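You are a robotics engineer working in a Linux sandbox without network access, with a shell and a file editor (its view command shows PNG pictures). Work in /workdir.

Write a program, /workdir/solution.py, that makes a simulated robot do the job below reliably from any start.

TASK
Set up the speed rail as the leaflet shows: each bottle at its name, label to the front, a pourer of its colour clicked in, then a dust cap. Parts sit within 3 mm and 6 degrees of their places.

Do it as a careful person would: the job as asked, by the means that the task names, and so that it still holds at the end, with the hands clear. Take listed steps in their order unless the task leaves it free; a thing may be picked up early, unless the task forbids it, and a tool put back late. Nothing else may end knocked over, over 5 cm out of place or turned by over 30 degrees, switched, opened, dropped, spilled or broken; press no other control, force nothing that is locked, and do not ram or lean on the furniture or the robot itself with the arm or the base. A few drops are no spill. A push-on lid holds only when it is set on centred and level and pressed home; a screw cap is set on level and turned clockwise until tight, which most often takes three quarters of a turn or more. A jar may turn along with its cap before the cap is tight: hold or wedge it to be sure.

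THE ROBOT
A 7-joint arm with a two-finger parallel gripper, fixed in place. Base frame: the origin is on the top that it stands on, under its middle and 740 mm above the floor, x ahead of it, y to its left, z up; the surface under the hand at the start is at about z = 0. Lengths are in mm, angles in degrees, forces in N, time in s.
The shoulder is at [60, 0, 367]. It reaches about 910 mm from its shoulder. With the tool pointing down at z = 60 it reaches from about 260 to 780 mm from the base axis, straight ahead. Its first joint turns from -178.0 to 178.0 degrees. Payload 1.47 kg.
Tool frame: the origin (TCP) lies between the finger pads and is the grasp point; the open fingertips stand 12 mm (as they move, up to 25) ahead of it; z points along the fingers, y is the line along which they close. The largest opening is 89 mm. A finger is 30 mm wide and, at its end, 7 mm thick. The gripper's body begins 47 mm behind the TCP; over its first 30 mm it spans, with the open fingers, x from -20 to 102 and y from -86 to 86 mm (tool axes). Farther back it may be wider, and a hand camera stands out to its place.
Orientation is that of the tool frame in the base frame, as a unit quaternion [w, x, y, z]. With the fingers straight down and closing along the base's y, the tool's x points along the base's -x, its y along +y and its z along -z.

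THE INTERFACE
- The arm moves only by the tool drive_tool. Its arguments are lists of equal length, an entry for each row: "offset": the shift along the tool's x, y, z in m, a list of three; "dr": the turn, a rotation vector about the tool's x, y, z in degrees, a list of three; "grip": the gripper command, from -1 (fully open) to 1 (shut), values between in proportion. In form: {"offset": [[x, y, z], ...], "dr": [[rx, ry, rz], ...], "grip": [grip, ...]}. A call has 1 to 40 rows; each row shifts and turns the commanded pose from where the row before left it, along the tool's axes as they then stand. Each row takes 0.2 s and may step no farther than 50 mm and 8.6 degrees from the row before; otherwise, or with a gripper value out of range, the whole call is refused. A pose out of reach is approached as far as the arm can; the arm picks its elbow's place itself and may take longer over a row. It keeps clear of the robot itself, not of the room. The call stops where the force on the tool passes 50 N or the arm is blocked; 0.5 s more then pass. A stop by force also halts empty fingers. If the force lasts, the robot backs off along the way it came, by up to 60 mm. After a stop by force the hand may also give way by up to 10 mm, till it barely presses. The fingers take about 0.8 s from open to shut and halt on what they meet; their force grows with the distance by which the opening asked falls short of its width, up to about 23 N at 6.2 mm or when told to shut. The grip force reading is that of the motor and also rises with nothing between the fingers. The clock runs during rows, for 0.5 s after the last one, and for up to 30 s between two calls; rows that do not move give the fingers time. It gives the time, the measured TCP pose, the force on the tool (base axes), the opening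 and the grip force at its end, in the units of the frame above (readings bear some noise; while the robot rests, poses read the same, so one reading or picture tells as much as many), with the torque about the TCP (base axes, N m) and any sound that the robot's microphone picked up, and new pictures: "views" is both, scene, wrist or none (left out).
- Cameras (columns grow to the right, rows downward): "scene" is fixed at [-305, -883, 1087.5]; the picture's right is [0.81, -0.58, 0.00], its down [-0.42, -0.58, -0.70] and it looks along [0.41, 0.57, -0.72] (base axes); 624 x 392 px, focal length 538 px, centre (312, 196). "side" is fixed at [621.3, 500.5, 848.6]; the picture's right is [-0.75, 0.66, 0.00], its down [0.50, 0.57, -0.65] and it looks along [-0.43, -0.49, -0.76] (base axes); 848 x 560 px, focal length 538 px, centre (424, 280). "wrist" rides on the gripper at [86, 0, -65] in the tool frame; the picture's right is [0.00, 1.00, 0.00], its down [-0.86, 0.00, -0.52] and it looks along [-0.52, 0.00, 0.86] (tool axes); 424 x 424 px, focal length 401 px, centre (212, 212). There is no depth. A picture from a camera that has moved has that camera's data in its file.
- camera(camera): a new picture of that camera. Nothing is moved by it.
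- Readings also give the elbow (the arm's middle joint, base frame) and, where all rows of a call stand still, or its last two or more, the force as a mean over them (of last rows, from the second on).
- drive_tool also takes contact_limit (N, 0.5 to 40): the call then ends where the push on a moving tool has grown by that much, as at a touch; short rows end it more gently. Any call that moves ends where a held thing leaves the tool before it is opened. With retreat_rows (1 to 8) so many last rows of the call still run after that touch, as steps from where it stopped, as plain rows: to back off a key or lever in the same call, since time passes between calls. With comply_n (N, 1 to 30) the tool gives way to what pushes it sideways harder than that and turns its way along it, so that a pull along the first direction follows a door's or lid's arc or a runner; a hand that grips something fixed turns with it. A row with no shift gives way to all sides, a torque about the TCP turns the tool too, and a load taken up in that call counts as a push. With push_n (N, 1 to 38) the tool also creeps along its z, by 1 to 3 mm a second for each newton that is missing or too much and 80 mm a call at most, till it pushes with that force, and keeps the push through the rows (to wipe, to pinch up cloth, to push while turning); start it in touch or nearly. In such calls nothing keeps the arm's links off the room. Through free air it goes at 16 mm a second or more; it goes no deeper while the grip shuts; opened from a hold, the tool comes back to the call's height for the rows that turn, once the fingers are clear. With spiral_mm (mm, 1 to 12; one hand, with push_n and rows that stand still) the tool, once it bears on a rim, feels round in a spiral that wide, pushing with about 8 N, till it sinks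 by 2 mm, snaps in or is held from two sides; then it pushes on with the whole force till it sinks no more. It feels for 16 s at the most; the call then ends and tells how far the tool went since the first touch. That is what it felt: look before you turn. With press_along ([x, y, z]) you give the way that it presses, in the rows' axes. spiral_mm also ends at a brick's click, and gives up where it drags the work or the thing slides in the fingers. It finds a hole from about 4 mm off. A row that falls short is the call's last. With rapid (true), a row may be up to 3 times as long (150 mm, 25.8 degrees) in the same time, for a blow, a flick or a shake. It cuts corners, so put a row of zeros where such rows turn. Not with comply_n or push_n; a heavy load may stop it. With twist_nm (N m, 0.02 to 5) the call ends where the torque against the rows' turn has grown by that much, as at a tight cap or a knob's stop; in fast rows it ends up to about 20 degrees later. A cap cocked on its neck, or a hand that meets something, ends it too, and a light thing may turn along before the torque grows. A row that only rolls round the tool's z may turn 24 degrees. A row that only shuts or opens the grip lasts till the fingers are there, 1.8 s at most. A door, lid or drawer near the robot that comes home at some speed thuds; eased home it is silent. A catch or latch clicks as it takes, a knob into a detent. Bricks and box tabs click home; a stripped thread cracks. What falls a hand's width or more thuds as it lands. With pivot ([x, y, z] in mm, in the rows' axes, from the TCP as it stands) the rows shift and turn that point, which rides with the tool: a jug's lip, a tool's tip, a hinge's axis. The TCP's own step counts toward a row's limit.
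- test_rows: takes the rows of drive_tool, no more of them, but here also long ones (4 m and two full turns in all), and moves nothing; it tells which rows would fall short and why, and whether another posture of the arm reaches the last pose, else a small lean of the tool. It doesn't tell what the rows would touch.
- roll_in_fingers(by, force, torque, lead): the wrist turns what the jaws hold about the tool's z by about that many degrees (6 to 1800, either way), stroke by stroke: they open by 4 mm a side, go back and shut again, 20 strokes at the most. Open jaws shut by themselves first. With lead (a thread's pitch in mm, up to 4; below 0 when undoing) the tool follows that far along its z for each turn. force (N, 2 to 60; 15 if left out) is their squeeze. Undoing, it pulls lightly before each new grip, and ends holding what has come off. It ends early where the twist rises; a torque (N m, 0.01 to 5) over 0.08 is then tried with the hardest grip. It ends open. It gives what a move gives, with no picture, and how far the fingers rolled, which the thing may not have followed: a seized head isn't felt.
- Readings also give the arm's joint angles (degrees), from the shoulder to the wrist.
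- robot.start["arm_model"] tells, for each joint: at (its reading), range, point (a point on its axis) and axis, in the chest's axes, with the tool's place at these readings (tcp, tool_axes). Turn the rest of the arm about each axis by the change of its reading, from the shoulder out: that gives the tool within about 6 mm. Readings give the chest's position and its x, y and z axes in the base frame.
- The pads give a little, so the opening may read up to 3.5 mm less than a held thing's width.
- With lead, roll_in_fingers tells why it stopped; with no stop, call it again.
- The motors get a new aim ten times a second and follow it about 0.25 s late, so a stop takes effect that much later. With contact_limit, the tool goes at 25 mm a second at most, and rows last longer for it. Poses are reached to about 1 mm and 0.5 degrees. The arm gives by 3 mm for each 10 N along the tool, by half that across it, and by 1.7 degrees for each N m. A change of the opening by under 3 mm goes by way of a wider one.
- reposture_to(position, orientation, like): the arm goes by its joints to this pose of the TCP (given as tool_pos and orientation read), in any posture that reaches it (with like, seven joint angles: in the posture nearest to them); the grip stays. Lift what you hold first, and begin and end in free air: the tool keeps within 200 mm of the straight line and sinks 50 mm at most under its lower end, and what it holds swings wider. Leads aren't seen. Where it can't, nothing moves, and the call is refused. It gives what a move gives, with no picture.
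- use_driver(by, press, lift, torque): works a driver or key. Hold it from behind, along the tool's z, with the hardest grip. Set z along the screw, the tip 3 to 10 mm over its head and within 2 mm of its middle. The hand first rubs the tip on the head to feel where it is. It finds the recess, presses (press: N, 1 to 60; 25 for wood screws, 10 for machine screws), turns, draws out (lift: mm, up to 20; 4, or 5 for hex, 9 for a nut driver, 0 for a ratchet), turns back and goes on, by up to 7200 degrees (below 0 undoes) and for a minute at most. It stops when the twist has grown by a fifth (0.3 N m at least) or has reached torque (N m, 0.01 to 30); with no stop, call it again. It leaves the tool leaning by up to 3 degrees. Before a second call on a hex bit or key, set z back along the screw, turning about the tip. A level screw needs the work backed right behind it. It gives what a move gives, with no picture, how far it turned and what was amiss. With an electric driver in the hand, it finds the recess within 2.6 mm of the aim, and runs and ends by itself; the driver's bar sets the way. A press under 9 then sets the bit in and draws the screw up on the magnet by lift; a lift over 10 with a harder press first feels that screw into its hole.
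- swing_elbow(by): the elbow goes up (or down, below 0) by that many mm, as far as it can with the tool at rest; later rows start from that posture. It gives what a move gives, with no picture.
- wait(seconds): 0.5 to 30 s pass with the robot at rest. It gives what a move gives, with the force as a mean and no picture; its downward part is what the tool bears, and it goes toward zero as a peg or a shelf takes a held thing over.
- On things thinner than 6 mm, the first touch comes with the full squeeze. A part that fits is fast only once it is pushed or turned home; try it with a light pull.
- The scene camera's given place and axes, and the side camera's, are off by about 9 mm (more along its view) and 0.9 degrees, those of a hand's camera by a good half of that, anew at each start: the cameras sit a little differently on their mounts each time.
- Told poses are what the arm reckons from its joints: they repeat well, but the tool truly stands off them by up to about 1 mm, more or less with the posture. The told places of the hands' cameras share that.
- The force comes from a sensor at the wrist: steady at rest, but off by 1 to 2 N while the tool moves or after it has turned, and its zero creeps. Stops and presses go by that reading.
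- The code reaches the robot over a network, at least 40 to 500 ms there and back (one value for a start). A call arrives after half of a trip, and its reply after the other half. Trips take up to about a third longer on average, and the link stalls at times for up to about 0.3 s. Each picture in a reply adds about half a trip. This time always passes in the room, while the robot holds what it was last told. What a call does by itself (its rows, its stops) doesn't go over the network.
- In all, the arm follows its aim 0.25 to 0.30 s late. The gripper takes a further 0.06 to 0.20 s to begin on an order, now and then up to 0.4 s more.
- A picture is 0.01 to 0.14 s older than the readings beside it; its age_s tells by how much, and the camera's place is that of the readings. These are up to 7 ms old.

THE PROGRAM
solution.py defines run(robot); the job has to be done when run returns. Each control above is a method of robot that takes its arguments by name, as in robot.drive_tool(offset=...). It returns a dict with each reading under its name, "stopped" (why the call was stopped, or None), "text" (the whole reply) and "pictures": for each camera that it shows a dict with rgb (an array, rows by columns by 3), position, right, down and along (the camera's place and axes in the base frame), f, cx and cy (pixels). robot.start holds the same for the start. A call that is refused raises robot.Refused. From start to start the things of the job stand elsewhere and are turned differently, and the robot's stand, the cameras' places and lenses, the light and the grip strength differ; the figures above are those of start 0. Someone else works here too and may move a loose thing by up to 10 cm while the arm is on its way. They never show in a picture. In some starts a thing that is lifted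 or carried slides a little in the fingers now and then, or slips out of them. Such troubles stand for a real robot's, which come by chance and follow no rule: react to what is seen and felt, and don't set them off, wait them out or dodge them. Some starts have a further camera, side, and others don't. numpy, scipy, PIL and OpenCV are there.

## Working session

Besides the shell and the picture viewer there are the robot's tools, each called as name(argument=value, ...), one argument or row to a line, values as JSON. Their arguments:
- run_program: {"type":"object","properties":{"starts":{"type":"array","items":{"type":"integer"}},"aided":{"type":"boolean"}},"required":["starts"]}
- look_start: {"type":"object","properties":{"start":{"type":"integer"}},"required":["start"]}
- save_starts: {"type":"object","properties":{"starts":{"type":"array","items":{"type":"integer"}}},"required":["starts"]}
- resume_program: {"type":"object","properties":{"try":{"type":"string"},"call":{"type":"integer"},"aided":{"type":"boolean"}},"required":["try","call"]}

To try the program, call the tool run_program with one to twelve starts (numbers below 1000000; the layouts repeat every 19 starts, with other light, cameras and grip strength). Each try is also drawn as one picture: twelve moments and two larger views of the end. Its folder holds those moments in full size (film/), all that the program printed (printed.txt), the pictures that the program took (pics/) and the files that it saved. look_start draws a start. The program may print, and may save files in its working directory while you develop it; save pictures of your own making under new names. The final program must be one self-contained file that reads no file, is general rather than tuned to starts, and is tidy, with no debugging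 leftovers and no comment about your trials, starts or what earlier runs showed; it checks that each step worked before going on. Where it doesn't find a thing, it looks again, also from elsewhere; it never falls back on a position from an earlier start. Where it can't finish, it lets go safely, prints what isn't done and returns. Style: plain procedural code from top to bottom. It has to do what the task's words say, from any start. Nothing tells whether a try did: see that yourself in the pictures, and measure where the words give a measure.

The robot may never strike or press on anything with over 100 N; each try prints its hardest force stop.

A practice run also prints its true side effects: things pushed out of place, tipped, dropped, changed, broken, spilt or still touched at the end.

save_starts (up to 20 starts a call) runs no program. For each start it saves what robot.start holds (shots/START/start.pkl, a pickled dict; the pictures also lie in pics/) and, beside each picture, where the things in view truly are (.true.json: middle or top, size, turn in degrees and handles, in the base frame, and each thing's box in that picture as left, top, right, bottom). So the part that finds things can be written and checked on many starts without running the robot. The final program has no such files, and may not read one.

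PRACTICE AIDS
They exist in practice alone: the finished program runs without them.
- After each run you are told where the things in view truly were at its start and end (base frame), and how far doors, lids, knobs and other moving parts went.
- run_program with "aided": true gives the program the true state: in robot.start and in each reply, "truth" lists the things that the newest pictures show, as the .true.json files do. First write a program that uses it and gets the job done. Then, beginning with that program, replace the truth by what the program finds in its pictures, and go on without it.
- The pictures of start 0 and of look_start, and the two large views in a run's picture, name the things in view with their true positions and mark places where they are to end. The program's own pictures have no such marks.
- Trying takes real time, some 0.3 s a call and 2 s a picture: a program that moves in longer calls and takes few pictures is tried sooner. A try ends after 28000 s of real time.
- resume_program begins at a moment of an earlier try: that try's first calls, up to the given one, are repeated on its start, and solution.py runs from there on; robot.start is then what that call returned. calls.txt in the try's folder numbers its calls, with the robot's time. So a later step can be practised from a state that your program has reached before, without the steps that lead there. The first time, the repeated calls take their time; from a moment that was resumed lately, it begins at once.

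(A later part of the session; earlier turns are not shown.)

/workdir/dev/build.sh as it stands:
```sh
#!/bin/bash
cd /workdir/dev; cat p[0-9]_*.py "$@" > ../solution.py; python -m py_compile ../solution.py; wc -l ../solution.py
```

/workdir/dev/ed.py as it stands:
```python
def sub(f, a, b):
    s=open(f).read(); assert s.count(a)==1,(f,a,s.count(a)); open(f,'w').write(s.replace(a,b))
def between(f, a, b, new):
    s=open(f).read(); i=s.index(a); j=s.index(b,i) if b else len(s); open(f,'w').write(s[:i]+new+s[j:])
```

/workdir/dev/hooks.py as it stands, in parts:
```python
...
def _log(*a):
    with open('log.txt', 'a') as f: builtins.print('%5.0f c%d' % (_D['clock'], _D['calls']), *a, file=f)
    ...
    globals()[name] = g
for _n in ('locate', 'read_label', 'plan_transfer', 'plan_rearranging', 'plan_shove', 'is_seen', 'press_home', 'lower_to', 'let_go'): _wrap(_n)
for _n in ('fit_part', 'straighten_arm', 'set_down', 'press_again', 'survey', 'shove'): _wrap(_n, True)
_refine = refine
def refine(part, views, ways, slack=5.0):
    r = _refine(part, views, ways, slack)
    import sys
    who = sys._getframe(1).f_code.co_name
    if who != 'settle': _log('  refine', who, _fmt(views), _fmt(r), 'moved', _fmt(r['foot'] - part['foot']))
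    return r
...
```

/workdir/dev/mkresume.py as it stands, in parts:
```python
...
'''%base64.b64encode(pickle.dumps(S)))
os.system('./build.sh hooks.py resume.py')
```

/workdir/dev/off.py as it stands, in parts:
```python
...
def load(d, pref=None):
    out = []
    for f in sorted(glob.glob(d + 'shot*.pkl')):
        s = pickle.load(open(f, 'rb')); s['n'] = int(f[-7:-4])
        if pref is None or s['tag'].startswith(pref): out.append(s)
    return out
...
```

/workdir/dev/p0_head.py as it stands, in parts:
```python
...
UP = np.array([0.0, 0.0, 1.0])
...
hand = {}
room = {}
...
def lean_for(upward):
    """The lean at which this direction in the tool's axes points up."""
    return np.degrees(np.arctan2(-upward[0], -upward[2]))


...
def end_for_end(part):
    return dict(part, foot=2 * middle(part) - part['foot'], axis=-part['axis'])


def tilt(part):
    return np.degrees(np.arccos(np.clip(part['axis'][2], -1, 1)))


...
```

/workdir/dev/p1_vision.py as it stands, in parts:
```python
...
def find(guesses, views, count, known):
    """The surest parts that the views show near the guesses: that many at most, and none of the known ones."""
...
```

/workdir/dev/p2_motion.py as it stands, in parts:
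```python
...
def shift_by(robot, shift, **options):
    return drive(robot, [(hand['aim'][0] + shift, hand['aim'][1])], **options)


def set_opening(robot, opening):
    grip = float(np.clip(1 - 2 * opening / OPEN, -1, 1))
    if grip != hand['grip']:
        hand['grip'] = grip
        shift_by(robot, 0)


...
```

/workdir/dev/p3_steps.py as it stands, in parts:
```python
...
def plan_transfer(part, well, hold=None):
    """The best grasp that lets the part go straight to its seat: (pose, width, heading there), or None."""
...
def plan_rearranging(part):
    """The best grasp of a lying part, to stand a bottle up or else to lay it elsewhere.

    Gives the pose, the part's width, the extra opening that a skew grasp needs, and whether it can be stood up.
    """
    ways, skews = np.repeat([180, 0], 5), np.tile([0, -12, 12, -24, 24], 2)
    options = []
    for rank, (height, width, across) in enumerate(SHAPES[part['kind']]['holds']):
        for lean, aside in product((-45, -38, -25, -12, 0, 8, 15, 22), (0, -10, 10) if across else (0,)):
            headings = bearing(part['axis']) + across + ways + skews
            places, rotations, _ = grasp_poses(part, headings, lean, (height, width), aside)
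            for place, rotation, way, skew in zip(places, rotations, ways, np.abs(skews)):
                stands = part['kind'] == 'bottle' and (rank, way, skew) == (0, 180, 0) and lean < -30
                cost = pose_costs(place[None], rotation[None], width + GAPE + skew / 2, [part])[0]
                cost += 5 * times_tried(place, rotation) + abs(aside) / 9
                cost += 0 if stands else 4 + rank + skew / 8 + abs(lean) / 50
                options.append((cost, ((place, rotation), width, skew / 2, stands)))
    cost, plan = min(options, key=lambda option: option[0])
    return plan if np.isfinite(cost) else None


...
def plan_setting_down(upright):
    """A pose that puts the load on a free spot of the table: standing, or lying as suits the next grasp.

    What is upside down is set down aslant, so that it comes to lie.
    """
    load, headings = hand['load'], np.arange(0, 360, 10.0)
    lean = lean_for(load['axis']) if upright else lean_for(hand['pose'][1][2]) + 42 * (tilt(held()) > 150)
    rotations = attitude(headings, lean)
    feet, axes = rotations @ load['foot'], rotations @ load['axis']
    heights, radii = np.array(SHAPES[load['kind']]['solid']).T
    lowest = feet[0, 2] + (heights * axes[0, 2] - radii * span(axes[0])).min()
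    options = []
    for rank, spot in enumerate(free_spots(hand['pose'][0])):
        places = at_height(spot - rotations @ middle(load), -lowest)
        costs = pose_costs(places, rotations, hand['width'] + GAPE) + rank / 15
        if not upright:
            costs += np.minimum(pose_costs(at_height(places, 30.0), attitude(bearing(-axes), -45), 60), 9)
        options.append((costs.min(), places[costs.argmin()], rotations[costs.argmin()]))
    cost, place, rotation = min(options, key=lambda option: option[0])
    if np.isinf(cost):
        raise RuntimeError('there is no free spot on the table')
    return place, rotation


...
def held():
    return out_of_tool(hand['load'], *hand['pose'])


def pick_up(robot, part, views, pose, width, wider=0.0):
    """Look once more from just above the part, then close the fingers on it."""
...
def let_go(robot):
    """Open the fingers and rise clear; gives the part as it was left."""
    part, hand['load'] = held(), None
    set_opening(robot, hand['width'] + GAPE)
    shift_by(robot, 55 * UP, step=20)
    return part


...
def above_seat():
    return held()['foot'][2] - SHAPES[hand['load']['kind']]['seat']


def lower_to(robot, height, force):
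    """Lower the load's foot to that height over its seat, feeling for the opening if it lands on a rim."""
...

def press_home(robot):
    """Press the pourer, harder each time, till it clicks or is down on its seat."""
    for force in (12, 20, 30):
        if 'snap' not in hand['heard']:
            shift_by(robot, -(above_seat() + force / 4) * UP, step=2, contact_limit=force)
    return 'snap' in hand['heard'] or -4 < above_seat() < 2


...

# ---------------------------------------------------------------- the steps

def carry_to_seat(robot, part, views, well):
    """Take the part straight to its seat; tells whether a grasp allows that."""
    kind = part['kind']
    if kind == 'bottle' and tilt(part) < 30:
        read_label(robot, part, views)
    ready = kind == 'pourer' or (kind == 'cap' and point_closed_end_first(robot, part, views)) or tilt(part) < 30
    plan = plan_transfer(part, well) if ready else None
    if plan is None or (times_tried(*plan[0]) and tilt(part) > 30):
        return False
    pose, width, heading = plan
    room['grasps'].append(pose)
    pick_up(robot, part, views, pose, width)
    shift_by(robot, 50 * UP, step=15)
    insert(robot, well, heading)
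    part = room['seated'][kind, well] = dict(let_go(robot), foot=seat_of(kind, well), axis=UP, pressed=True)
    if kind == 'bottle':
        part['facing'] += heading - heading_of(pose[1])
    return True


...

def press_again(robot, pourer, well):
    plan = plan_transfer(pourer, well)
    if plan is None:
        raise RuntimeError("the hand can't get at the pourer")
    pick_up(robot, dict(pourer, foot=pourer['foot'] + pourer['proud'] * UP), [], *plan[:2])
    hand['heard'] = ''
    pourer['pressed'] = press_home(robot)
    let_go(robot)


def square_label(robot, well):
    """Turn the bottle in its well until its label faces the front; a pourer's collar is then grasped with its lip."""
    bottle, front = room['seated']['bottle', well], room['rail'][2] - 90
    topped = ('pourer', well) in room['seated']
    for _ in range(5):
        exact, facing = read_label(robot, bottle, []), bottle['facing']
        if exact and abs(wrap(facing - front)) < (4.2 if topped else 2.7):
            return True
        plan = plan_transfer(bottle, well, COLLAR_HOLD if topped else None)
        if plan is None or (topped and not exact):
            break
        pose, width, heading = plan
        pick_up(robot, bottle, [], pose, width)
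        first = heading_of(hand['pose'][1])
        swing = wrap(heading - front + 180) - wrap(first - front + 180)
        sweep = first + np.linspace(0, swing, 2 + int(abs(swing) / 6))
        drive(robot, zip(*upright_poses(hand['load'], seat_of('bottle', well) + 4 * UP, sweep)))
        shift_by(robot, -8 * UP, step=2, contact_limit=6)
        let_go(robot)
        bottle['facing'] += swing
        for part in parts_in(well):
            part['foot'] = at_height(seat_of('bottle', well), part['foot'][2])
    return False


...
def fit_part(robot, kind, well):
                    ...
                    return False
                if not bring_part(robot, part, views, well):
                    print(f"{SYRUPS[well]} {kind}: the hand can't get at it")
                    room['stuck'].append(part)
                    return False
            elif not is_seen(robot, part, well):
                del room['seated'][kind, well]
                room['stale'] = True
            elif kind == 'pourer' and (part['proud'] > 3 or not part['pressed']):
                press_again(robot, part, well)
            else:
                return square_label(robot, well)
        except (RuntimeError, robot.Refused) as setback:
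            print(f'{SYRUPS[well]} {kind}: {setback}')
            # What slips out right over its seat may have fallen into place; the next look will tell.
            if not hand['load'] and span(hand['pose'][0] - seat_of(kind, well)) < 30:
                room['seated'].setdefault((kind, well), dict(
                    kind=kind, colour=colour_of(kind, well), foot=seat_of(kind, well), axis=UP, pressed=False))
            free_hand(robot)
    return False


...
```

```bash
cd /workdir/dev
python - <<'E'
from ed import *
between('p3_steps.py', "def press_again(", "def square_label", '''def seat_again(robot, part, well):
    """Take hold of a part that fell into place or stands proud, and bring it home by feel."""
    plan = plan_transfer(part, well)
    if plan is None:
        raise RuntimeError(f"the hand can't get at the {part['kind']}")
    pick_up(robot, dict(part, foot=part['foot'] + part['proud'] * UP), [], *plan[:2])
    if part['kind'] != 'pourer':
        shift_by(robot, 12 * UP, step=6)
    part['home'] = bring_home(robot)
    let_go(robot)


''')
between('p3_steps.py', "def press_home(", "# ---------------------------------------------------------------- the steps", '''def bring_home(robot):
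    """Lower the load till it rests on its seat, and press a pourer, harder each time, till it clicks."""
    kind, hand['heard'] = hand['load']['kind'], ''
    entered = lower_to(robot, *dict(bottle=(-5, 6), pourer=(7, 4), cap=(-2, 3))[kind])
    if not entered or kind != 'pourer':
        return entered
    for force in (12, 20, 30):
        if 'snap' not in hand['heard']:
            shift_by(robot, -(above_seat() + force / 4) * UP, step=2, contact_limit=force)
    return 'snap' in hand['heard'] or -4 < above_seat() < 2


def insert(robot, well, heading):
    """Bring the load to its seat from above, lining it up anew if it does not go in."""
    kind = hand['load']['kind']
    start = dict(bottle=50, pourer=31, cap=46)[kind]
    for _ in range(3):
        hover(robot, well, heading, start)
        if bring_home(robot):
            return
        shift_by(robot, (start - above_seat()) * UP, step=8)
    raise RuntimeError(f'the {kind} does not go in')


''')
sub('p3_steps.py', "axis=UP, pressed=True)", "axis=UP, proud=0, home=True)")
sub('p3_steps.py', "axis=UP, pressed=False))", "axis=UP, proud=0, home=False))")
sub('p3_steps.py', """            elif kind == 'pourer' and (part['proud'] > 3 or not part['pressed']):
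                press_again(robot, part, well)""", """            elif not part['home'] or (kind == 'pourer' and part['proud'] > 3):
                seat_again(robot, part, well)""")
sub('hooks.py', "'press_home'", "'bring_home'")
sub('hooks.py', "'press_again'", "'seat_again'")
sub('hooks.py', "if who != 'settle':", "if who not in ('settle', 'fit_leaning', '<listcomp>'):")
E
cat > drop3.py <<'E'


# ==== dev only: let parts go right over their seats; take one standing cap for upside down
_hover, _again, _point, _R = hover, seat_again, point_closed_end_first, dict(done=set())
def hover(robot, well, heading, height):
    _hover(robot, well, heading, height)
    job = hand['load']['kind'], well
    if well in (1, 4) and job not in _R['done']:
        _R['done'].add(job); hand['load'] = None; room['stale'] = True
        set_opening(robot, hand['width'] + 12); _log('INJECT', job)
        raise RuntimeError('test drop')
def seat_again(robot, part, well):
    if well == 4 and part['kind'] != 'pourer': part['home'] = True
    else: _again(robot, part, well)
def point_closed_end_first(robot, cap, views):
    r = _point(robot, cap, views)
    if 'flip' not in _R: _R['flip'] = 1; cap.update(end_for_end(cap))
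    return r
E
./build.sh hooks.py drop3.py
```

```text
1556 ../solution.py
```

run_program(
  starts=[60,61],
  aided=true,
)

```text
start 60: the program ran to its end; ended at 1365 s after 972 calls; force stops 0; side effects: none; picture: runs/025_start60/film.png
truly, at the start (base frame, mm): speed rail middle [252.0, 103.0, 21.0], turned -102.0 degrees; cola syrup bottle middle [287.0, 380.0, 78.0], turned -76.0 degrees; dust cap middle [227.0, -326.0, 33.0], turned 66.0 degrees; orange syrup bottle middle [172.0, -177.0, 78.0], turned -101.0 degrees; dust cap middle [237.0, 519.0, 33.0], turned -109.0 degrees; berry syrup bottle middle [386.0, 354.0, 78.0], turned -92.0 degrees; dust cap middle [294.0, 500.0, 33.0], turned -109.0 degrees; lime syrup bottle middle [267.0, -182.0, 78.0], turned -61.0 degrees; dust cap middle [266.0, -346.0, 33.0], turned -116.0 degrees; tonic syrup bottle middle [352.0, -173.0, 78.0], turned -115.0 degrees; dust cap middle [303.0, -379.0, 33.0], turned -153.0 degrees; lemon syrup bottle middle [88.0, 393.0, 78.0], turned -117.0 degrees; dust cap middle [350.0, 480.0, 33.0], turned -109.0 degrees; brown pourer middle [235.0, -273.0, 37.0], turned 154.0 degrees; orange pourer middle [368.0, 530.0, 37.0], turned 161.0 degrees; red pourer middle [255.0, 570.0, 37.0], turned 161.0 degrees
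truly, at the end (base frame, mm): speed rail middle [252.0, 103.0, 21.0], turned -102.0 degrees; cola syrup bottle middle [291.0, 280.0, 84.0], turned -103.0 degrees; dust cap middle [230.0, -2.0, 195.0], turned 116.0 degrees; orange syrup bottle middle [274.0, 209.0, 84.0], turned -103.0 degrees; dust cap middle [274.0, 210.0, 195.0], turned 172.0 degrees; berry syrup bottle middle [260.0, 138.0, 84.0], turned -103.0 degrees; dust cap middle [261.0, 139.0, 195.0], turned 172.0 degrees; lime syrup bottle middle [244.0, 68.0, 84.0], turned -104.0 degrees; dust cap middle [214.0, -74.0, 195.0], turned -69.0 degrees; tonic syrup bottle middle [229.0, -2.0, 84.0], turned -103.0 degrees; dust cap middle [293.0, 280.0, 195.0], turned -106.0 degrees; lemon syrup bottle middle [213.0, -74.0, 84.0], turned -103.0 degrees; dust cap middle [243.0, 69.0, 195.0], turned 178.0 degrees; brown pourer middle [291.0, 280.0, 175.0], turned -139.0 degrees; orange pourer middle [274.0, 209.0, 175.0], turned 49.0 degrees; red pourer middle [260.0, 138.0, 175.0], turned 76.0 degrees
tonic bottle: test drop
orange bottle: test drop
tonic pourer: test drop
orange pourer: test drop
tonic cap: there is no free spot on the table
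tonic cap: test drop
orange cap: test drop
The speed rail is set up.

start 61: the program ran to its end; ended at 1616 s after 938 calls; force stops 0; side effects: none; picture: runs/025_start61/film.png
truly, at the start (base frame, mm): speed rail middle [293.0, 48.0, 21.0], turned -84.0 degrees; cola syrup bottle middle [287.0, 330.0, 78.0], turned -76.0 degrees; dust cap middle [243.0, -414.0, 33.0], turned -123.0 degrees; orange syrup bottle middle [113.0, -199.0, 78.0], turned -127.0 degrees; dust cap middle [200.0, 468.0, 33.0], turned -115.0 degrees; berry syrup bottle middle [448.0, 335.0, 78.0], turned -95.0 degrees; dust cap middle [255.0, 428.0, 33.0], turned 17.0 degrees; lime syrup bottle middle [287.0, -230.0, 78.0], turned -59.0 degrees; dust cap middle [318.0, -389.0, 33.0], turned -84.0 degrees; tonic syrup bottle middle [427.0, -228.0, 78.0], turned -93.0 degrees; dust cap middle [395.0, -398.0, 33.0], turned -46.0 degrees; lemon syrup bottle middle [77.0, 280.0, 78.0], turned -120.0 degrees; dust cap middle [308.0, 417.0, 33.0], turned -115.0 degrees; brown pourer middle [253.0, -343.0, 37.0], turned -174.0 degrees; orange pourer middle [331.0, 465.0, 37.0], turned 155.0 degrees; red pourer middle [222.0, 516.0, 37.0], turned 155.0 degrees
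truly, at the end (base frame, mm): speed rail middle [293.0, 48.0, 21.0], turned -84.0 degrees; cola syrup bottle middle [274.0, 227.0, 84.0], turned -84.0 degrees; dust cap middle [316.0, -131.0, 195.0], turned -51.0 degrees; orange syrup bottle middle [281.0, 156.0, 84.0], turned -83.0 degrees; dust cap middle [275.0, 227.0, 195.0], turned 179.0 degrees; berry syrup bottle middle [290.0, 85.0, 84.0], turned -85.0 degrees; dust cap middle [282.0, 157.0, 195.0], turned -39.0 degrees; lime syrup bottle middle [299.0, 12.0, 84.0], turned -84.0 degrees; dust cap middle [300.0, 12.0, 195.0], turned -24.0 degrees; tonic syrup bottle middle [304.0, -59.0, 84.0], turned -84.0 degrees; dust cap middle [303.0, -59.0, 195.0], turned 10.0 degrees; lemon syrup bottle middle [315.0, -131.0, 84.0], turned -84.0 degrees; dust cap middle [291.0, 86.0, 195.0], turned -170.0 degrees; brown pourer middle [274.0, 227.0, 175.0], turned -109.0 degrees; orange pourer middle [281.0, 156.0, 175.0], turned 129.0 degrees; red pourer middle [290.0, 85.0, 175.0], turned 77.0 degrees
tonic bottle: test drop
orange bottle: test drop
tonic pourer: test drop
orange pourer: test drop
lime cap: there is no free spot on the table
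tonic cap: test drop
orange cap: test drop
The speed rail is set up.
```

```bash
cd /workdir; for s in 60 61; do grep "INJECT\|seat_again\|PRINT\|False\|survey" runs/025_start$s/log.txt | grep -v CROSS| cut -c1-130; grep -B6 -A12 "no free spot" runs/025_start$s/log.txt | cut -c1-190; done
```

```text
    1 c2 > survey [, 0]
  115 c58 INJECT ('bottle', 4)
  115 c58 PRINT tonic bottle: test drop
  132 c75 > survey [, 0]
  360 c221 INJECT ('bottle', 1)
  360 c221 PRINT orange bottle: test drop
  362 c224 > seat_again [, orange bottle [275.7, 208.7, 6.0] t0 b0 s0.00/0.00, 1]
  392 c249 > survey [, 0]
  554 c364 INJECT ('pourer', 4)
  554 c364 PRINT tonic pourer: test drop
  557 c367 > seat_again [, blue pourer [228.9, -2.3, 142.0] t0 b0 s0.00/0.00, 4]
  573 c381 > survey [, 0]
  782 c525 INJECT ('pourer', 1)
  782 c525 PRINT orange pourer: test drop
  784 c528 > seat_again [, orange pourer [275.2, 210.0, 142.0] t0 b0 s0.00/0.00, 1]
  801 c542 > survey [, 0]
  944 c649 plan_rearranging [black cap [227.4, -325.1, 52.1] t180 b-180 s0.93/0.95] -> [[[225.2, -325.1, 54.1], h0/l22], 18.5, 0.0
  956 c655 PRINT tonic cap: there is no free spot on the table
  969 c662 > survey [, 0]
 1023 c703 INJECT ('cap', 4)
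 1023 c703 PRINT tonic cap: test drop
 1033 c712 > survey [, 0]
 1215 c845 INJECT ('cap', 1)
 1215 c845 PRINT orange cap: test drop
 1219 c848 > seat_again [, black cap [274.6, 209.9, 174.0] t0 b0 s0.00/0.00, 1]
 1236 c862 > survey [, 0]
 1365 c959 PRINT The speed rail is set up.
  933 c641 read_label [, yellow bottle [212.3, -74.9, 6.0] t0 b0 s0.70/0.76, []] -> True
  933 c641 > fit_part [, cap, 4]
  944 c649 locate [, cap, 4] -> [black cap [227.4, -325.1, 11.1] t0 b0 s0.93/0.95, [v157, v158]]
  944 c649 plan_transfer [black cap [227.4, -325.1, 52.1] t180 b-180 s0.93/0.95, 4] -> None
  944 c649 plan_rearranging [black cap [227.4, -325.1, 52.1] t180 b-180 s0.93/0.95] -> [[[225.2, -325.1, 54.1], h0/l22], 18.5, 0.0, False]
  950 c652   refine pick_up [v159] black cap [227.6, -325.2, 52.1] t180 b0 s0.87/0.85 moved [0.2, -0.2, -0.0]
  956 c655 PRINT tonic cap: there is no free spot on the table
  958 c656 > set_down [, [224.8, -324.1, 53.8], h-0/l22]
  964 c658   ! [225.6, -324.0, 53.9] off 7.1 [-56, 24, 0, 137, -32, 35, -26] [0.3, 0.2, 0.6] w 18.3 stopped in row 16: the force on the tool changed by as much as was ask  
  966 c660 let_go [] -> black cap [228.1, -324.0, 51.7] t180 b-123 s0.95/0.90
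  969 c662 > survey [, 0]
  974 c666   CROSS False [[-95.3, -41.3, -1.8, 130.7, -1.7, 62.8, 1.5], [186.5, -347.7, 520.0], h-70/l-28, [-95.3, -41.3, -1.8, 130.7, -1.7, 62.8, 1.5]]
  985 c680 parts [black cap [237.2, 520.1, 12.5] t0 b0 s0.95/0.93, black cap [293.9, 500.4, 12.7] t0 b0 s0.94/0.92, black cap [350.4, 480.8, 12.0] t0 b0 s0.93/0.92, black cap [266.5, -345.5,
  998 c686 locate [, cap, 4] -> [black cap [227.8, -323.9, 11.8] t0 b0 s0.93/0.99, [v168, v169]]
  998 c686 plan_transfer [black cap [227.8, -323.9, 11.8] t0 b0 s0.93/0.99, 4] -> [[[227.8, -323.9, 54.8], h-60/l18], 18.5, -12.5]
 1003 c690   refine pick_up [v170] black cap [228.0, -323.4, 11.8] t0 b0 s0.87/0.90 moved [0.2, 0.5, -0.0]
 1020 c700   refine hover [v171] black cap [229.9, -1.8, 220.2] t0 b162 s0.61/0.95 moved [0.8, 0.4, 0.0]
 1020 c700   refine hover [v171] blue pourer [229.4, -1.3, 142.0] t0 b0 s0.71/0.73 moved [0.6, 1.0, 0.0]
 1023 c703 INJECT ('cap', 4)
    1 c2 > survey [, 0]
  252 c119 INJECT ('bottle', 4)
  252 c119 PRINT tonic bottle: test drop
  260 c126 > survey [, 0]
  368 c176 INJECT ('bottle', 1)
  368 c176 PRINT orange bottle: test drop
  371 c179 > seat_again [, orange bottle [281.6, 155.4, 6.0] t0 b0 s0.00/0.00, 1]
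  392 c193 > survey [, 0]
  760 c406 INJECT ('pourer', 4)
  760 c406 PRINT tonic pourer: test drop
  763 c409 > seat_again [, blue pourer [304.1, -59.0, 142.0] t0 b0 s0.00/0.00, 4]
  783 c422 > survey [, 0]
  850 c461 INJECT ('pourer', 1)
  850 c461 PRINT orange pourer: test drop
  853 c464 > seat_again [, orange pourer [281.2, 154.7, 142.0] t0 b0 s0.00/0.00, 1]
  873 c477 > survey [, 0]
 1115 c623 plan_rearranging [black cap [318.3, -389.6, 53.8] t180 b-180 s0.93/0.99] -> [[[317.2, -389.6, 53.9], h0/l8], 18.5, 0.0,
 1128 c629 PRINT lime cap: there is no free spot on the table
 1143 c636 > survey [, 0]
 1320 c741 INJECT ('cap', 4)
 1320 c741 PRINT tonic cap: test drop
 1330 c749 > survey [, 0]
 1394 c788 INJECT ('cap', 1)
 1394 c788 PRINT orange cap: test drop
 1397 c791 > seat_again [, black cap [281.4, 155.5, 174.0] t0 b0 s0.00/0.00, 1]
 1419 c805 > survey [, 0]
 1615 c927 PRINT The speed rail is set up.
 1103 c615 read_label [, yellow bottle [313.4, -132.4, 6.0] t0 b0 s0.69/0.70, []] -> True
 1103 c615 > fit_part [, cap, 3]
 1115 c623 locate [, cap, 3] -> [black cap [318.3, -389.6, 12.8] t0 b0 s0.93/0.99, [v151, v152]]
 1115 c623 plan_transfer [black cap [318.3, -389.6, 53.8] t180 b-180 s0.93/0.99, 3] -> None
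 1115 c623 plan_rearranging [black cap [318.3, -389.6, 53.8] t180 b-180 s0.93/0.99] -> [[[317.2, -389.6, 53.9], h0/l8], 18.5, 0.0, False]
 1121 c626   refine pick_up [v153] black cap [319.1, -389.4, 53.8] t180 b0 s0.87/0.72 moved [0.8, 0.2, -0.0]
 1128 c629 PRINT lime cap: there is no free spot on the table
 1131 c630 > set_down [, [317.4, -388.9, 53.6], h-0/l8]
 1137 c632   ! [317.9, -389.3, 53.5] off 6.9 [-62, 32, 7, 123, -20, 30, -37] [0.1, -0.1, 0.2] w 18.9 stopped in row 16: the force on the tool changed by as much as was ask  
 1140 c634 let_go [] -> black cap [318.8, -389.3, 51.8] t180 b-165 s0.95/0.89
 1143 c636 > survey [, 0]
 1148 c640   CROSS False [[-98.2, -41.4, 0.0, 130.8, 0.3, 62.7, -0.3], [186.5, -347.7, 520.0], h-70/l-28, [-98.2, -41.4, 0.0, 130.8, 0.3, 62.7, -0.3]]
 1152 c642   CROSS False [[-85.0, -42.0, 9.4, 130.6, 10.4, 63.4, -8.7], [335.0, -247.6, 520.0], h-42/l-28, [-85.0, -42.0, 9.4, 130.6, 10.4, 63.4, -8.7]]
 1168 c655 parts [black cap [307.7, 417.6, 10.6] t0 b0 s0.95/0.91, black cap [254.1, 428.3, 11.0] t0 b0 s0.95/0.91, black cap [243.3, -414.6, 10.9] t0 b0 s0.89/0.94, black cap [199.3, 468.8,
 1184 c662 locate [, cap, 3] -> [black cap [318.1, -389.3, 11.6] t0 b0 s0.93/0.98, [v162, v163]]
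 1184 c662 plan_transfer [black cap [318.1, -389.3, 11.6] t0 b0 s0.93/0.98, 3] -> [[[318.1, -389.3, 54.6], h-54/l18], 18.5, 6.2]
 1190 c666   refine pick_up [v164] black cap [318.0, -389.1, 11.6] t0 b0 s0.87/0.89 moved [-0.1, 0.2, -0.0]
 1209 c676   refine hover [v165] black cap [297.7, 12.3, 220.8] t0 b-150 s0.20/0.69 moved [0.0, 0.2, 0.3]
 1209 c676   refine hover [v165] green pourer [299.1, 11.6, 142.0] t0 b0 s0.66/0.86 moved [1.8, -0.5, 0.0]
```

```bash
cd /workdir/dev; python - <<'E'
from ed import *
sub('p3_steps.py', """    lean = lean_for(load['axis']) if upright else lean_for(hand['pose'][1][2]) + 42 * (tilt(held()) > 150)
""", """    lean = lean_for(load['axis'] if upright else hand['pose'][1][2])
    if tilt(held()) > 150:
        lean += 42 if lean < -5 else -42
""")
sub('p3_steps.py', "stands = part['kind'] == 'bottle' and (rank, way, skew) == (0, 180, 0) and lean < -30", "stands = (part['kind'], rank, way, skew) == ('bottle', 0, 180, 0) and lean + tilt(part) < 60")
E
cat >> drop2.py <<'E'
_point = point_closed_end_first
def point_closed_end_first(robot, cap, views):
    r = _point(robot, cap, views)
    if 'flip' not in _R and tilt(cap) < 30 and _R['rng'].random() < 0.1: _R['flip'] = 1; cap.update(end_for_end(cap)); _R['done'].add(_R['job'])
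    return r
E
./build.sh hooks.py drop2.py
```

```text
1573 ../solution.py
```

run_program(
  starts=[62,63,64,65,66,67],
  aided=true,
)

```text
start 62: the program ran to its end; ended at 3000 s after 1501 calls; force stops 0; side effects: none; picture: runs/026_start62/film.png
truly, at the start (base frame, mm): speed rail middle [266.0, 95.0, 21.0], turned -93.0 degrees; cola syrup bottle middle [289.0, 385.0, 78.0], turned -70.0 degrees; dust cap middle [224.0, -363.0, 33.0], turned -86.0 degrees; orange syrup bottle middle [130.0, -198.0, 78.0], turned -78.0 degrees; dust cap middle [289.0, 475.0, 33.0], turned 123.0 degrees; berry syrup bottle middle [443.0, 381.0, 78.0], turned -99.0 degrees; dust cap middle [365.0, 476.0, 33.0], turned -101.0 degrees; lime syrup bottle middle [287.0, -180.0, 78.0], turned -59.0 degrees; dust cap middle [283.0, -359.0, 33.0], turned -86.0 degrees; tonic syrup bottle middle [388.0, -175.0, 78.0], turned 149.0 degrees; dust cap middle [343.0, -355.0, 33.0], turned -86.0 degrees; lemon syrup bottle middle [72.0, 365.0, 78.0], turned -156.0 degrees; dust cap middle [424.0, 464.0, 33.0], turned -101.0 degrees; brown pourer middle [220.0, -310.0, 37.0], turned -176.0 degrees; orange pourer middle [434.0, 517.0, 37.0], turned 169.0 degrees; red pourer middle [316.0, 539.0, 37.0], turned 169.0 degrees
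truly, at the end (base frame, mm): speed rail middle [266.0, 95.0, 21.0], turned -93.0 degrees; cola syrup bottle middle [274.0, 274.0, 84.0], turned -93.0 degrees; dust cap middle [274.0, 274.0, 195.0], turned 89.0 degrees; orange syrup bottle middle [270.0, 203.0, 84.0], turned -89.0 degrees; dust cap middle [264.0, 59.0, 195.0], turned 55.0 degrees; berry syrup bottle middle [268.0, 130.0, 84.0], turned -92.0 degrees; dust cap middle [270.0, 203.0, 195.0], turned 67.0 degrees; lime syrup bottle middle [265.0, 59.0, 84.0], turned -93.0 degrees; dust cap middle [261.0, -13.0, 195.0], turned -42.0 degrees; tonic syrup bottle middle [261.0, -12.0, 84.0], turned -90.0 degrees; dust cap middle [256.0, -86.0, 195.0], turned -40.0 degrees; lemon syrup bottle middle [257.0, -86.0, 84.0], turned -92.0 degrees; dust cap middle [268.0, 130.0, 195.0], turned -158.0 degrees; brown pourer middle [274.0, 274.0, 175.0], turned 107.0 degrees; orange pourer middle [270.0, 203.0, 175.0], turned -103.0 degrees; red pourer middle [268.0, 130.0, 175.0], turned -96.0 degrees
lemon bottle: the bottle slipped out of the fingers
berry bottle: the bottle slipped out of the fingers
lemon cap: the fingers did not close on the cap
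orange cap: the cap slipped out of the fingers
orange cap: the cap does not go in
The speed rail is set up.

start 63: the program ran to its end; ended at 2346 s after 1460 calls; force stops 0; side effects: none; picture: runs/026_start63/film.png
truly, at the start (base frame, mm): speed rail middle [254.0, -2.0, 21.0], turned -77.0 degrees; cola syrup bottle middle [287.0, 280.0, 78.0], turned -76.0 degrees; dust cap middle [203.0, -441.0, 33.0], turned -79.0 degrees; orange syrup bottle middle [97.0, -180.0, 78.0], turned -82.0 degrees; dust cap middle [168.0, 390.0, 33.0], turned -85.0 degrees; berry syrup bottle middle [438.0, 293.0, 78.0], turned -90.0 degrees; dust cap middle [228.0, 395.0, 33.0], turned -85.0 degrees; lime syrup bottle middle [271.0, -280.0, 78.0], turned -63.0 degrees; dust cap middle [261.0, -429.0, 33.0], turned -79.0 degrees; tonic syrup bottle middle [375.0, -279.0, 78.0], turned -117.0 degrees; dust cap middle [320.0, -417.0, 33.0], turned -79.0 degrees; lemon syrup bottle middle [117.0, 275.0, 78.0], turned -103.0 degrees; dust cap middle [288.0, 400.0, 33.0], turned -85.0 degrees; brown pourer middle [192.0, -389.0, 37.0], turned -169.0 degrees; orange pourer middle [283.0, 453.0, 37.0], turned -175.0 degrees; red pourer middle [163.0, 443.0, 37.0], turned -175.0 degrees
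truly, at the end (base frame, mm): speed rail middle [254.0, -2.0, 21.0], turned -77.0 degrees; cola syrup bottle middle [214.0, 174.0, 84.0], turned -77.0 degrees; dust cap middle [214.0, 174.0, 195.0], turned 103.0 degrees; orange syrup bottle middle [231.0, 105.0, 84.0], turned -76.0 degrees; dust cap middle [298.0, -177.0, 195.0], turned -172.0 degrees; berry syrup bottle middle [246.0, 33.0, 84.0], turned -80.0 degrees; dust cap middle [247.0, 32.0, 195.0], turned -137.0 degrees; lime syrup bottle middle [264.0, -37.0, 84.0], turned -78.0 degrees; dust cap middle [265.0, -37.0, 195.0], turned 1.0 degrees; tonic syrup bottle middle [280.0, -107.0, 84.0], turned -78.0 degrees; dust cap middle [281.0, -107.0, 195.0], turned 172.0 degrees; lemon syrup bottle middle [297.0, -177.0, 84.0], turned -77.0 degrees; dust cap middle [232.0, 105.0, 195.0], turned -131.0 degrees; brown pourer middle [214.0, 174.0, 175.0], turned -53.0 degrees; orange pourer middle [231.0, 105.0, 175.0], turned 59.0 degrees; red pourer middle [246.0, 33.0, 175.0], turned -114.0 degrees
tonic bottle: the bottle slipped out of the fingers
berry pourer: the fingers did not close on the pourer
berry pourer: the pourer slipped out of the fingers
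orange cap: the cap slipped out of the fingers
cola cap: the cap slipped out of the fingers
cola cap: the cap does not go in
cola cap: the cap slipped out of the fingers
cola cap: the cap does not go in
The speed rail is set up.

start 64: the program ran to its end; ended at 1871 s after 1122 calls; force stops 0; side effects: none; picture: runs/026_start64/film.png
truly, at the start (base frame, mm): speed rail middle [275.0, 0.0, 21.0], turned -86.0 degrees; cola syrup bottle middle [377.0, 186.0, 78.0], turned -87.0 degrees; dust cap middle [249.0, -428.0, 33.0], turned -102.0 degrees; orange syrup bottle middle [127.0, -187.0, 78.0], turned -85.0 degrees; dust cap middle [178.0, 358.0, 33.0], turned 101.0 degrees; berry syrup bottle middle [290.0, 282.0, 78.0], turned -70.0 degrees; dust cap middle [239.0, 366.0, 33.0], turned -92.0 degrees; lime syrup bottle middle [154.0, -278.0, 78.0], turned -48.0 degrees; dust cap middle [307.0, -441.0, 33.0], turned -102.0 degrees; tonic syrup bottle middle [447.0, -264.0, 78.0], turned -91.0 degrees; dust cap middle [366.0, -454.0, 33.0], turned -102.0 degrees; lemon syrup bottle middle [103.0, 258.0, 78.0], turned -146.0 degrees; dust cap middle [299.0, 364.0, 33.0], turned -92.0 degrees; brown pourer middle [260.0, -376.0, 37.0], turned 168.0 degrees; orange pourer middle [300.0, 417.0, 37.0], turned 178.0 degrees; red pourer middle [180.0, 420.0, 37.0], turned 178.0 degrees
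truly, at the end (base frame, mm): speed rail middle [275.0, 0.0, 21.0], turned -86.0 degrees; cola syrup bottle middle [263.0, 180.0, 84.0], turned -86.0 degrees; dust cap middle [289.0, -181.0, 195.0], turned 128.0 degrees; orange syrup bottle middle [268.0, 107.0, 84.0], turned -86.0 degrees; dust cap middle [269.0, 107.0, 195.0], turned 33.0 degrees; berry syrup bottle middle [272.0, 36.0, 84.0], turned -86.0 degrees; dust cap middle [279.0, -37.0, 195.0], turned -153.0 degrees; lime syrup bottle middle [278.0, -36.0, 84.0], turned -85.0 degrees; dust cap middle [283.0, -109.0, 195.0], turned -38.0 degrees; tonic syrup bottle middle [282.0, -109.0, 84.0], turned -86.0 degrees; dust cap middle [264.0, 180.0, 195.0], turned -51.0 degrees; lemon syrup bottle middle [289.0, -180.0, 84.0], turned -89.0 degrees; dust cap middle [271.0, 35.0, 195.0], turned -142.0 degrees; brown pourer middle [263.0, 180.0, 175.0], turned 61.0 degrees; orange pourer middle [268.0, 107.0, 175.0], turned 104.0 degrees; red pourer middle [272.0, 36.0, 175.0], turned -131.0 degrees
lime pourer: the fingers did not close on the pourer
lime pourer: the fingers did not close on the pourer
cola pourer: the fingers did not close on the pourer
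The speed rail is set up.

start 65: the program ran to its end; ended at 2309 s after 1508 calls; force stops 0; side effects: none; picture: runs/026_start65/film.png
truly, at the start (base frame, mm): speed rail middle [219.0, 99.0, 21.0], turned -99.0 degrees; cola syrup bottle middle [287.0, 380.0, 78.0], turned -76.0 degrees; dust cap middle [213.0, -346.0, 33.0], turned -98.0 degrees; orange syrup bottle middle [127.0, -209.0, 78.0], turned -126.0 degrees; dust cap middle [148.0, 499.0, 33.0], turned -94.0 degrees; berry syrup bottle middle [413.0, 391.0, 78.0], turned -94.0 degrees; dust cap middle [199.0, 497.0, 33.0], turned 150.0 degrees; lime syrup bottle middle [287.0, -180.0, 78.0], turned -59.0 degrees; dust cap middle [272.0, -355.0, 33.0], turned -98.0 degrees; tonic syrup bottle middle [338.0, -84.0, 78.0], turned -92.0 degrees; dust cap middle [331.0, -363.0, 33.0], turned -98.0 degrees; lemon syrup bottle middle [205.0, 380.0, 78.0], turned -125.0 degrees; dust cap middle [268.0, 490.0, 33.0], turned -94.0 degrees; brown pourer middle [220.0, -294.0, 37.0], turned 172.0 degrees; orange pourer middle [272.0, 543.0, 37.0], turned 176.0 degrees; red pourer middle [152.0, 552.0, 37.0], turned 176.0 degrees
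truly, at the end (base frame, mm): speed rail middle [219.0, 99.0, 21.0], turned -99.0 degrees; cola syrup bottle middle [248.0, 277.0, 84.0], turned -100.0 degrees; dust cap middle [212.0, 64.0, 195.0], turned -97.0 degrees; orange syrup bottle middle [237.0, 207.0, 84.0], turned -100.0 degrees; dust cap middle [236.0, 207.0, 195.0], turned 82.0 degrees; berry syrup bottle middle [226.0, 136.0, 84.0], turned -98.0 degrees; dust cap middle [191.0, -80.0, 195.0], turned 57.0 degrees; lime syrup bottle middle [213.0, 64.0, 84.0], turned -98.0 degrees; dust cap middle [248.0, 277.0, 195.0], turned -30.0 degrees; tonic syrup bottle middle [201.0, -7.0, 84.0], turned -98.0 degrees; dust cap middle [202.0, -8.0, 195.0], turned -53.0 degrees; lemon syrup bottle middle [191.0, -79.0, 84.0], turned -98.0 degrees; dust cap middle [251.0, 169.0, 51.0], turned -99.0 degrees; brown pourer middle [248.0, 277.0, 175.0], turned -30.0 degrees; orange pourer middle [237.0, 207.0, 175.0], turned 26.0 degrees; red pourer middle [226.0, 136.0, 175.0], turned 89.0 degrees
cola bottle: the bottle slipped out of the fingers
cola pourer: the pourer slipped out of the fingers
tonic cap: the cap slipped out of the fingers
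berry cap: the hand can't get at it
berry cap: the hand can't get at it
Not done: berry cap

start 66: the program ran to its end; ended at 2463 s after 1495 calls; force stops 0; side effects: none; picture: runs/026_start66/film.png
truly, at the start (base frame, mm): speed rail middle [266.0, -4.0, 21.0], turned -93.0 degrees; cola syrup bottle middle [292.0, 286.0, 78.0], turned -75.0 degrees; dust cap middle [199.0, -441.0, 33.0], turned -82.0 degrees; orange syrup bottle middle [106.0, -257.0, 78.0], turned -122.0 degrees; dust cap middle [144.0, 381.0, 33.0], turned 146.0 degrees; berry syrup bottle middle [387.0, 268.0, 78.0], turned -86.0 degrees; dust cap middle [211.0, 392.0, 33.0], turned -97.0 degrees; lime syrup bottle middle [287.0, -280.0, 78.0], turned -59.0 degrees; dust cap middle [253.0, -435.0, 33.0], turned -102.0 degrees; tonic syrup bottle middle [437.0, -263.0, 78.0], turned -113.0 degrees; dust cap middle [290.0, -462.0, 33.0], turned 61.0 degrees; lemon syrup bottle middle [136.0, 248.0, 78.0], turned -152.0 degrees; dust cap middle [273.0, 381.0, 33.0], turned 25.0 degrees; brown pourer middle [206.0, -370.0, 37.0], turned 168.0 degrees; orange pourer middle [261.0, 431.0, 37.0], turned 172.0 degrees; red pourer middle [142.0, 447.0, 37.0], turned 172.0 degrees
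truly, at the end (base frame, mm): speed rail middle [266.0, -3.0, 21.0], turned -93.0 degrees; cola syrup bottle middle [278.0, 177.0, 84.0], turned -94.0 degrees; dust cap middle [265.0, -38.0, 195.0], turned -13.0 degrees; orange syrup bottle middle [273.0, 105.0, 84.0], turned -94.0 degrees; dust cap middle [257.0, -182.0, 195.0], turned 45.0 degrees; berry syrup bottle middle [270.0, 33.0, 84.0], turned -93.0 degrees; dust cap middle [270.0, 33.0, 195.0], turned -167.0 degrees; lime syrup bottle middle [264.0, -38.0, 84.0], turned -93.0 degrees; dust cap middle [319.0, -167.0, 9.0], turned -3.0 degrees; tonic syrup bottle middle [261.0, -111.0, 84.0], turned -93.0 degrees; dust cap middle [261.0, -112.0, 195.0], turned 124.0 degrees; lemon syrup bottle middle [256.0, -182.0, 84.0], turned -95.0 degrees; dust cap middle [272.0, 104.0, 195.0], turned 14.0 degrees; brown pourer middle [278.0, 177.0, 175.0], turned -138.0 degrees; orange pourer middle [273.0, 105.0, 175.0], turned -130.0 degrees; red pourer middle [270.0, 33.0, 175.0], turned 67.0 degrees
cola cap: it is nowhere to be seen
cola cap: it is nowhere to be seen
Not done: cola cap

start 67: the program ran to its end; ended at 2907 s after 1694 calls; force stops 0; side effects: sr tonic was dropped, not set down; sr lime was dropped, not set down; sr berry was dropped, not set down; sr lemon was dropped, not set down; picture: runs/026_start67/film.png
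truly, at the start (base frame, mm): speed rail middle [236.0, 45.0, 21.0], turned -93.0 degrees; cola syrup bottle middle [285.0, 318.0, 78.0], turned -86.0 degrees; dust cap middle [171.0, -395.0, 33.0], turned 18.0 degrees; orange syrup bottle middle [129.0, -185.0, 78.0], turned -91.0 degrees; dust cap middle [138.0, 405.0, 33.0], turned -95.0 degrees; berry syrup bottle middle [375.0, 265.0, 78.0], turned -102.0 degrees; dust cap middle [197.0, 400.0, 33.0], turned -95.0 degrees; lime syrup bottle middle [287.0, -230.0, 78.0], turned -59.0 degrees; dust cap middle [235.0, -386.0, 33.0], turned -69.0 degrees; tonic syrup bottle middle [435.0, -220.0, 78.0], turned -123.0 degrees; dust cap middle [291.0, -365.0, 33.0], turned -69.0 degrees; lemon syrup bottle middle [119.0, 288.0, 78.0], turned -157.0 degrees; dust cap middle [245.0, 378.0, 33.0], turned -154.0 degrees; brown pourer middle [160.0, -358.0, 37.0], turned -159.0 degrees; orange pourer middle [262.0, 448.0, 37.0], turned 175.0 degrees; red pourer middle [142.0, 458.0, 37.0], turned 175.0 degrees
truly, at the end (base frame, mm): speed rail middle [236.0, 45.0, 21.0], turned -93.0 degrees; cola syrup bottle middle [248.0, 224.0, 84.0], turned -94.0 degrees; dust cap middle [228.0, -135.0, 195.0], turned 18.0 degrees; orange syrup bottle middle [244.0, 153.0, 84.0], turned -92.0 degrees; dust cap middle [245.0, 153.0, 195.0], turned 48.0 degrees; berry syrup bottle middle [240.0, 82.0, 84.0], turned -94.0 degrees; dust cap middle [231.0, -63.0, 195.0], turned -170.0 degrees; lime syrup bottle middle [235.0, 11.0, 84.0], turned -93.0 degrees; dust cap middle [240.0, 82.0, 195.0], turned -165.0 degrees; tonic syrup bottle middle [231.0, -63.0, 84.0], turned -94.0 degrees; dust cap middle [236.0, 11.0, 195.0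], turned -13.0 degrees; lemon syrup bottle middle [227.0, -135.0, 84.0], turned -93.0 degrees; dust cap middle [249.0, 224.0, 195.0], turned 155.0 degrees; brown pourer middle [248.0, 224.0, 175.0], turned -106.0 degrees; orange pourer middle [244.0, 153.0, 175.0], turned -176.0 degrees; red pourer middle [240.0, 82.0, 175.0], turned 70.0 degrees
berry cap: the cap is no longer where it was
lemon cap: the cap is no longer where it was
orange cap: the cap is no longer where it was
orange cap: the cap is no longer where it was
orange cap: the cap is no longer where it was
The speed rail is set up.
```

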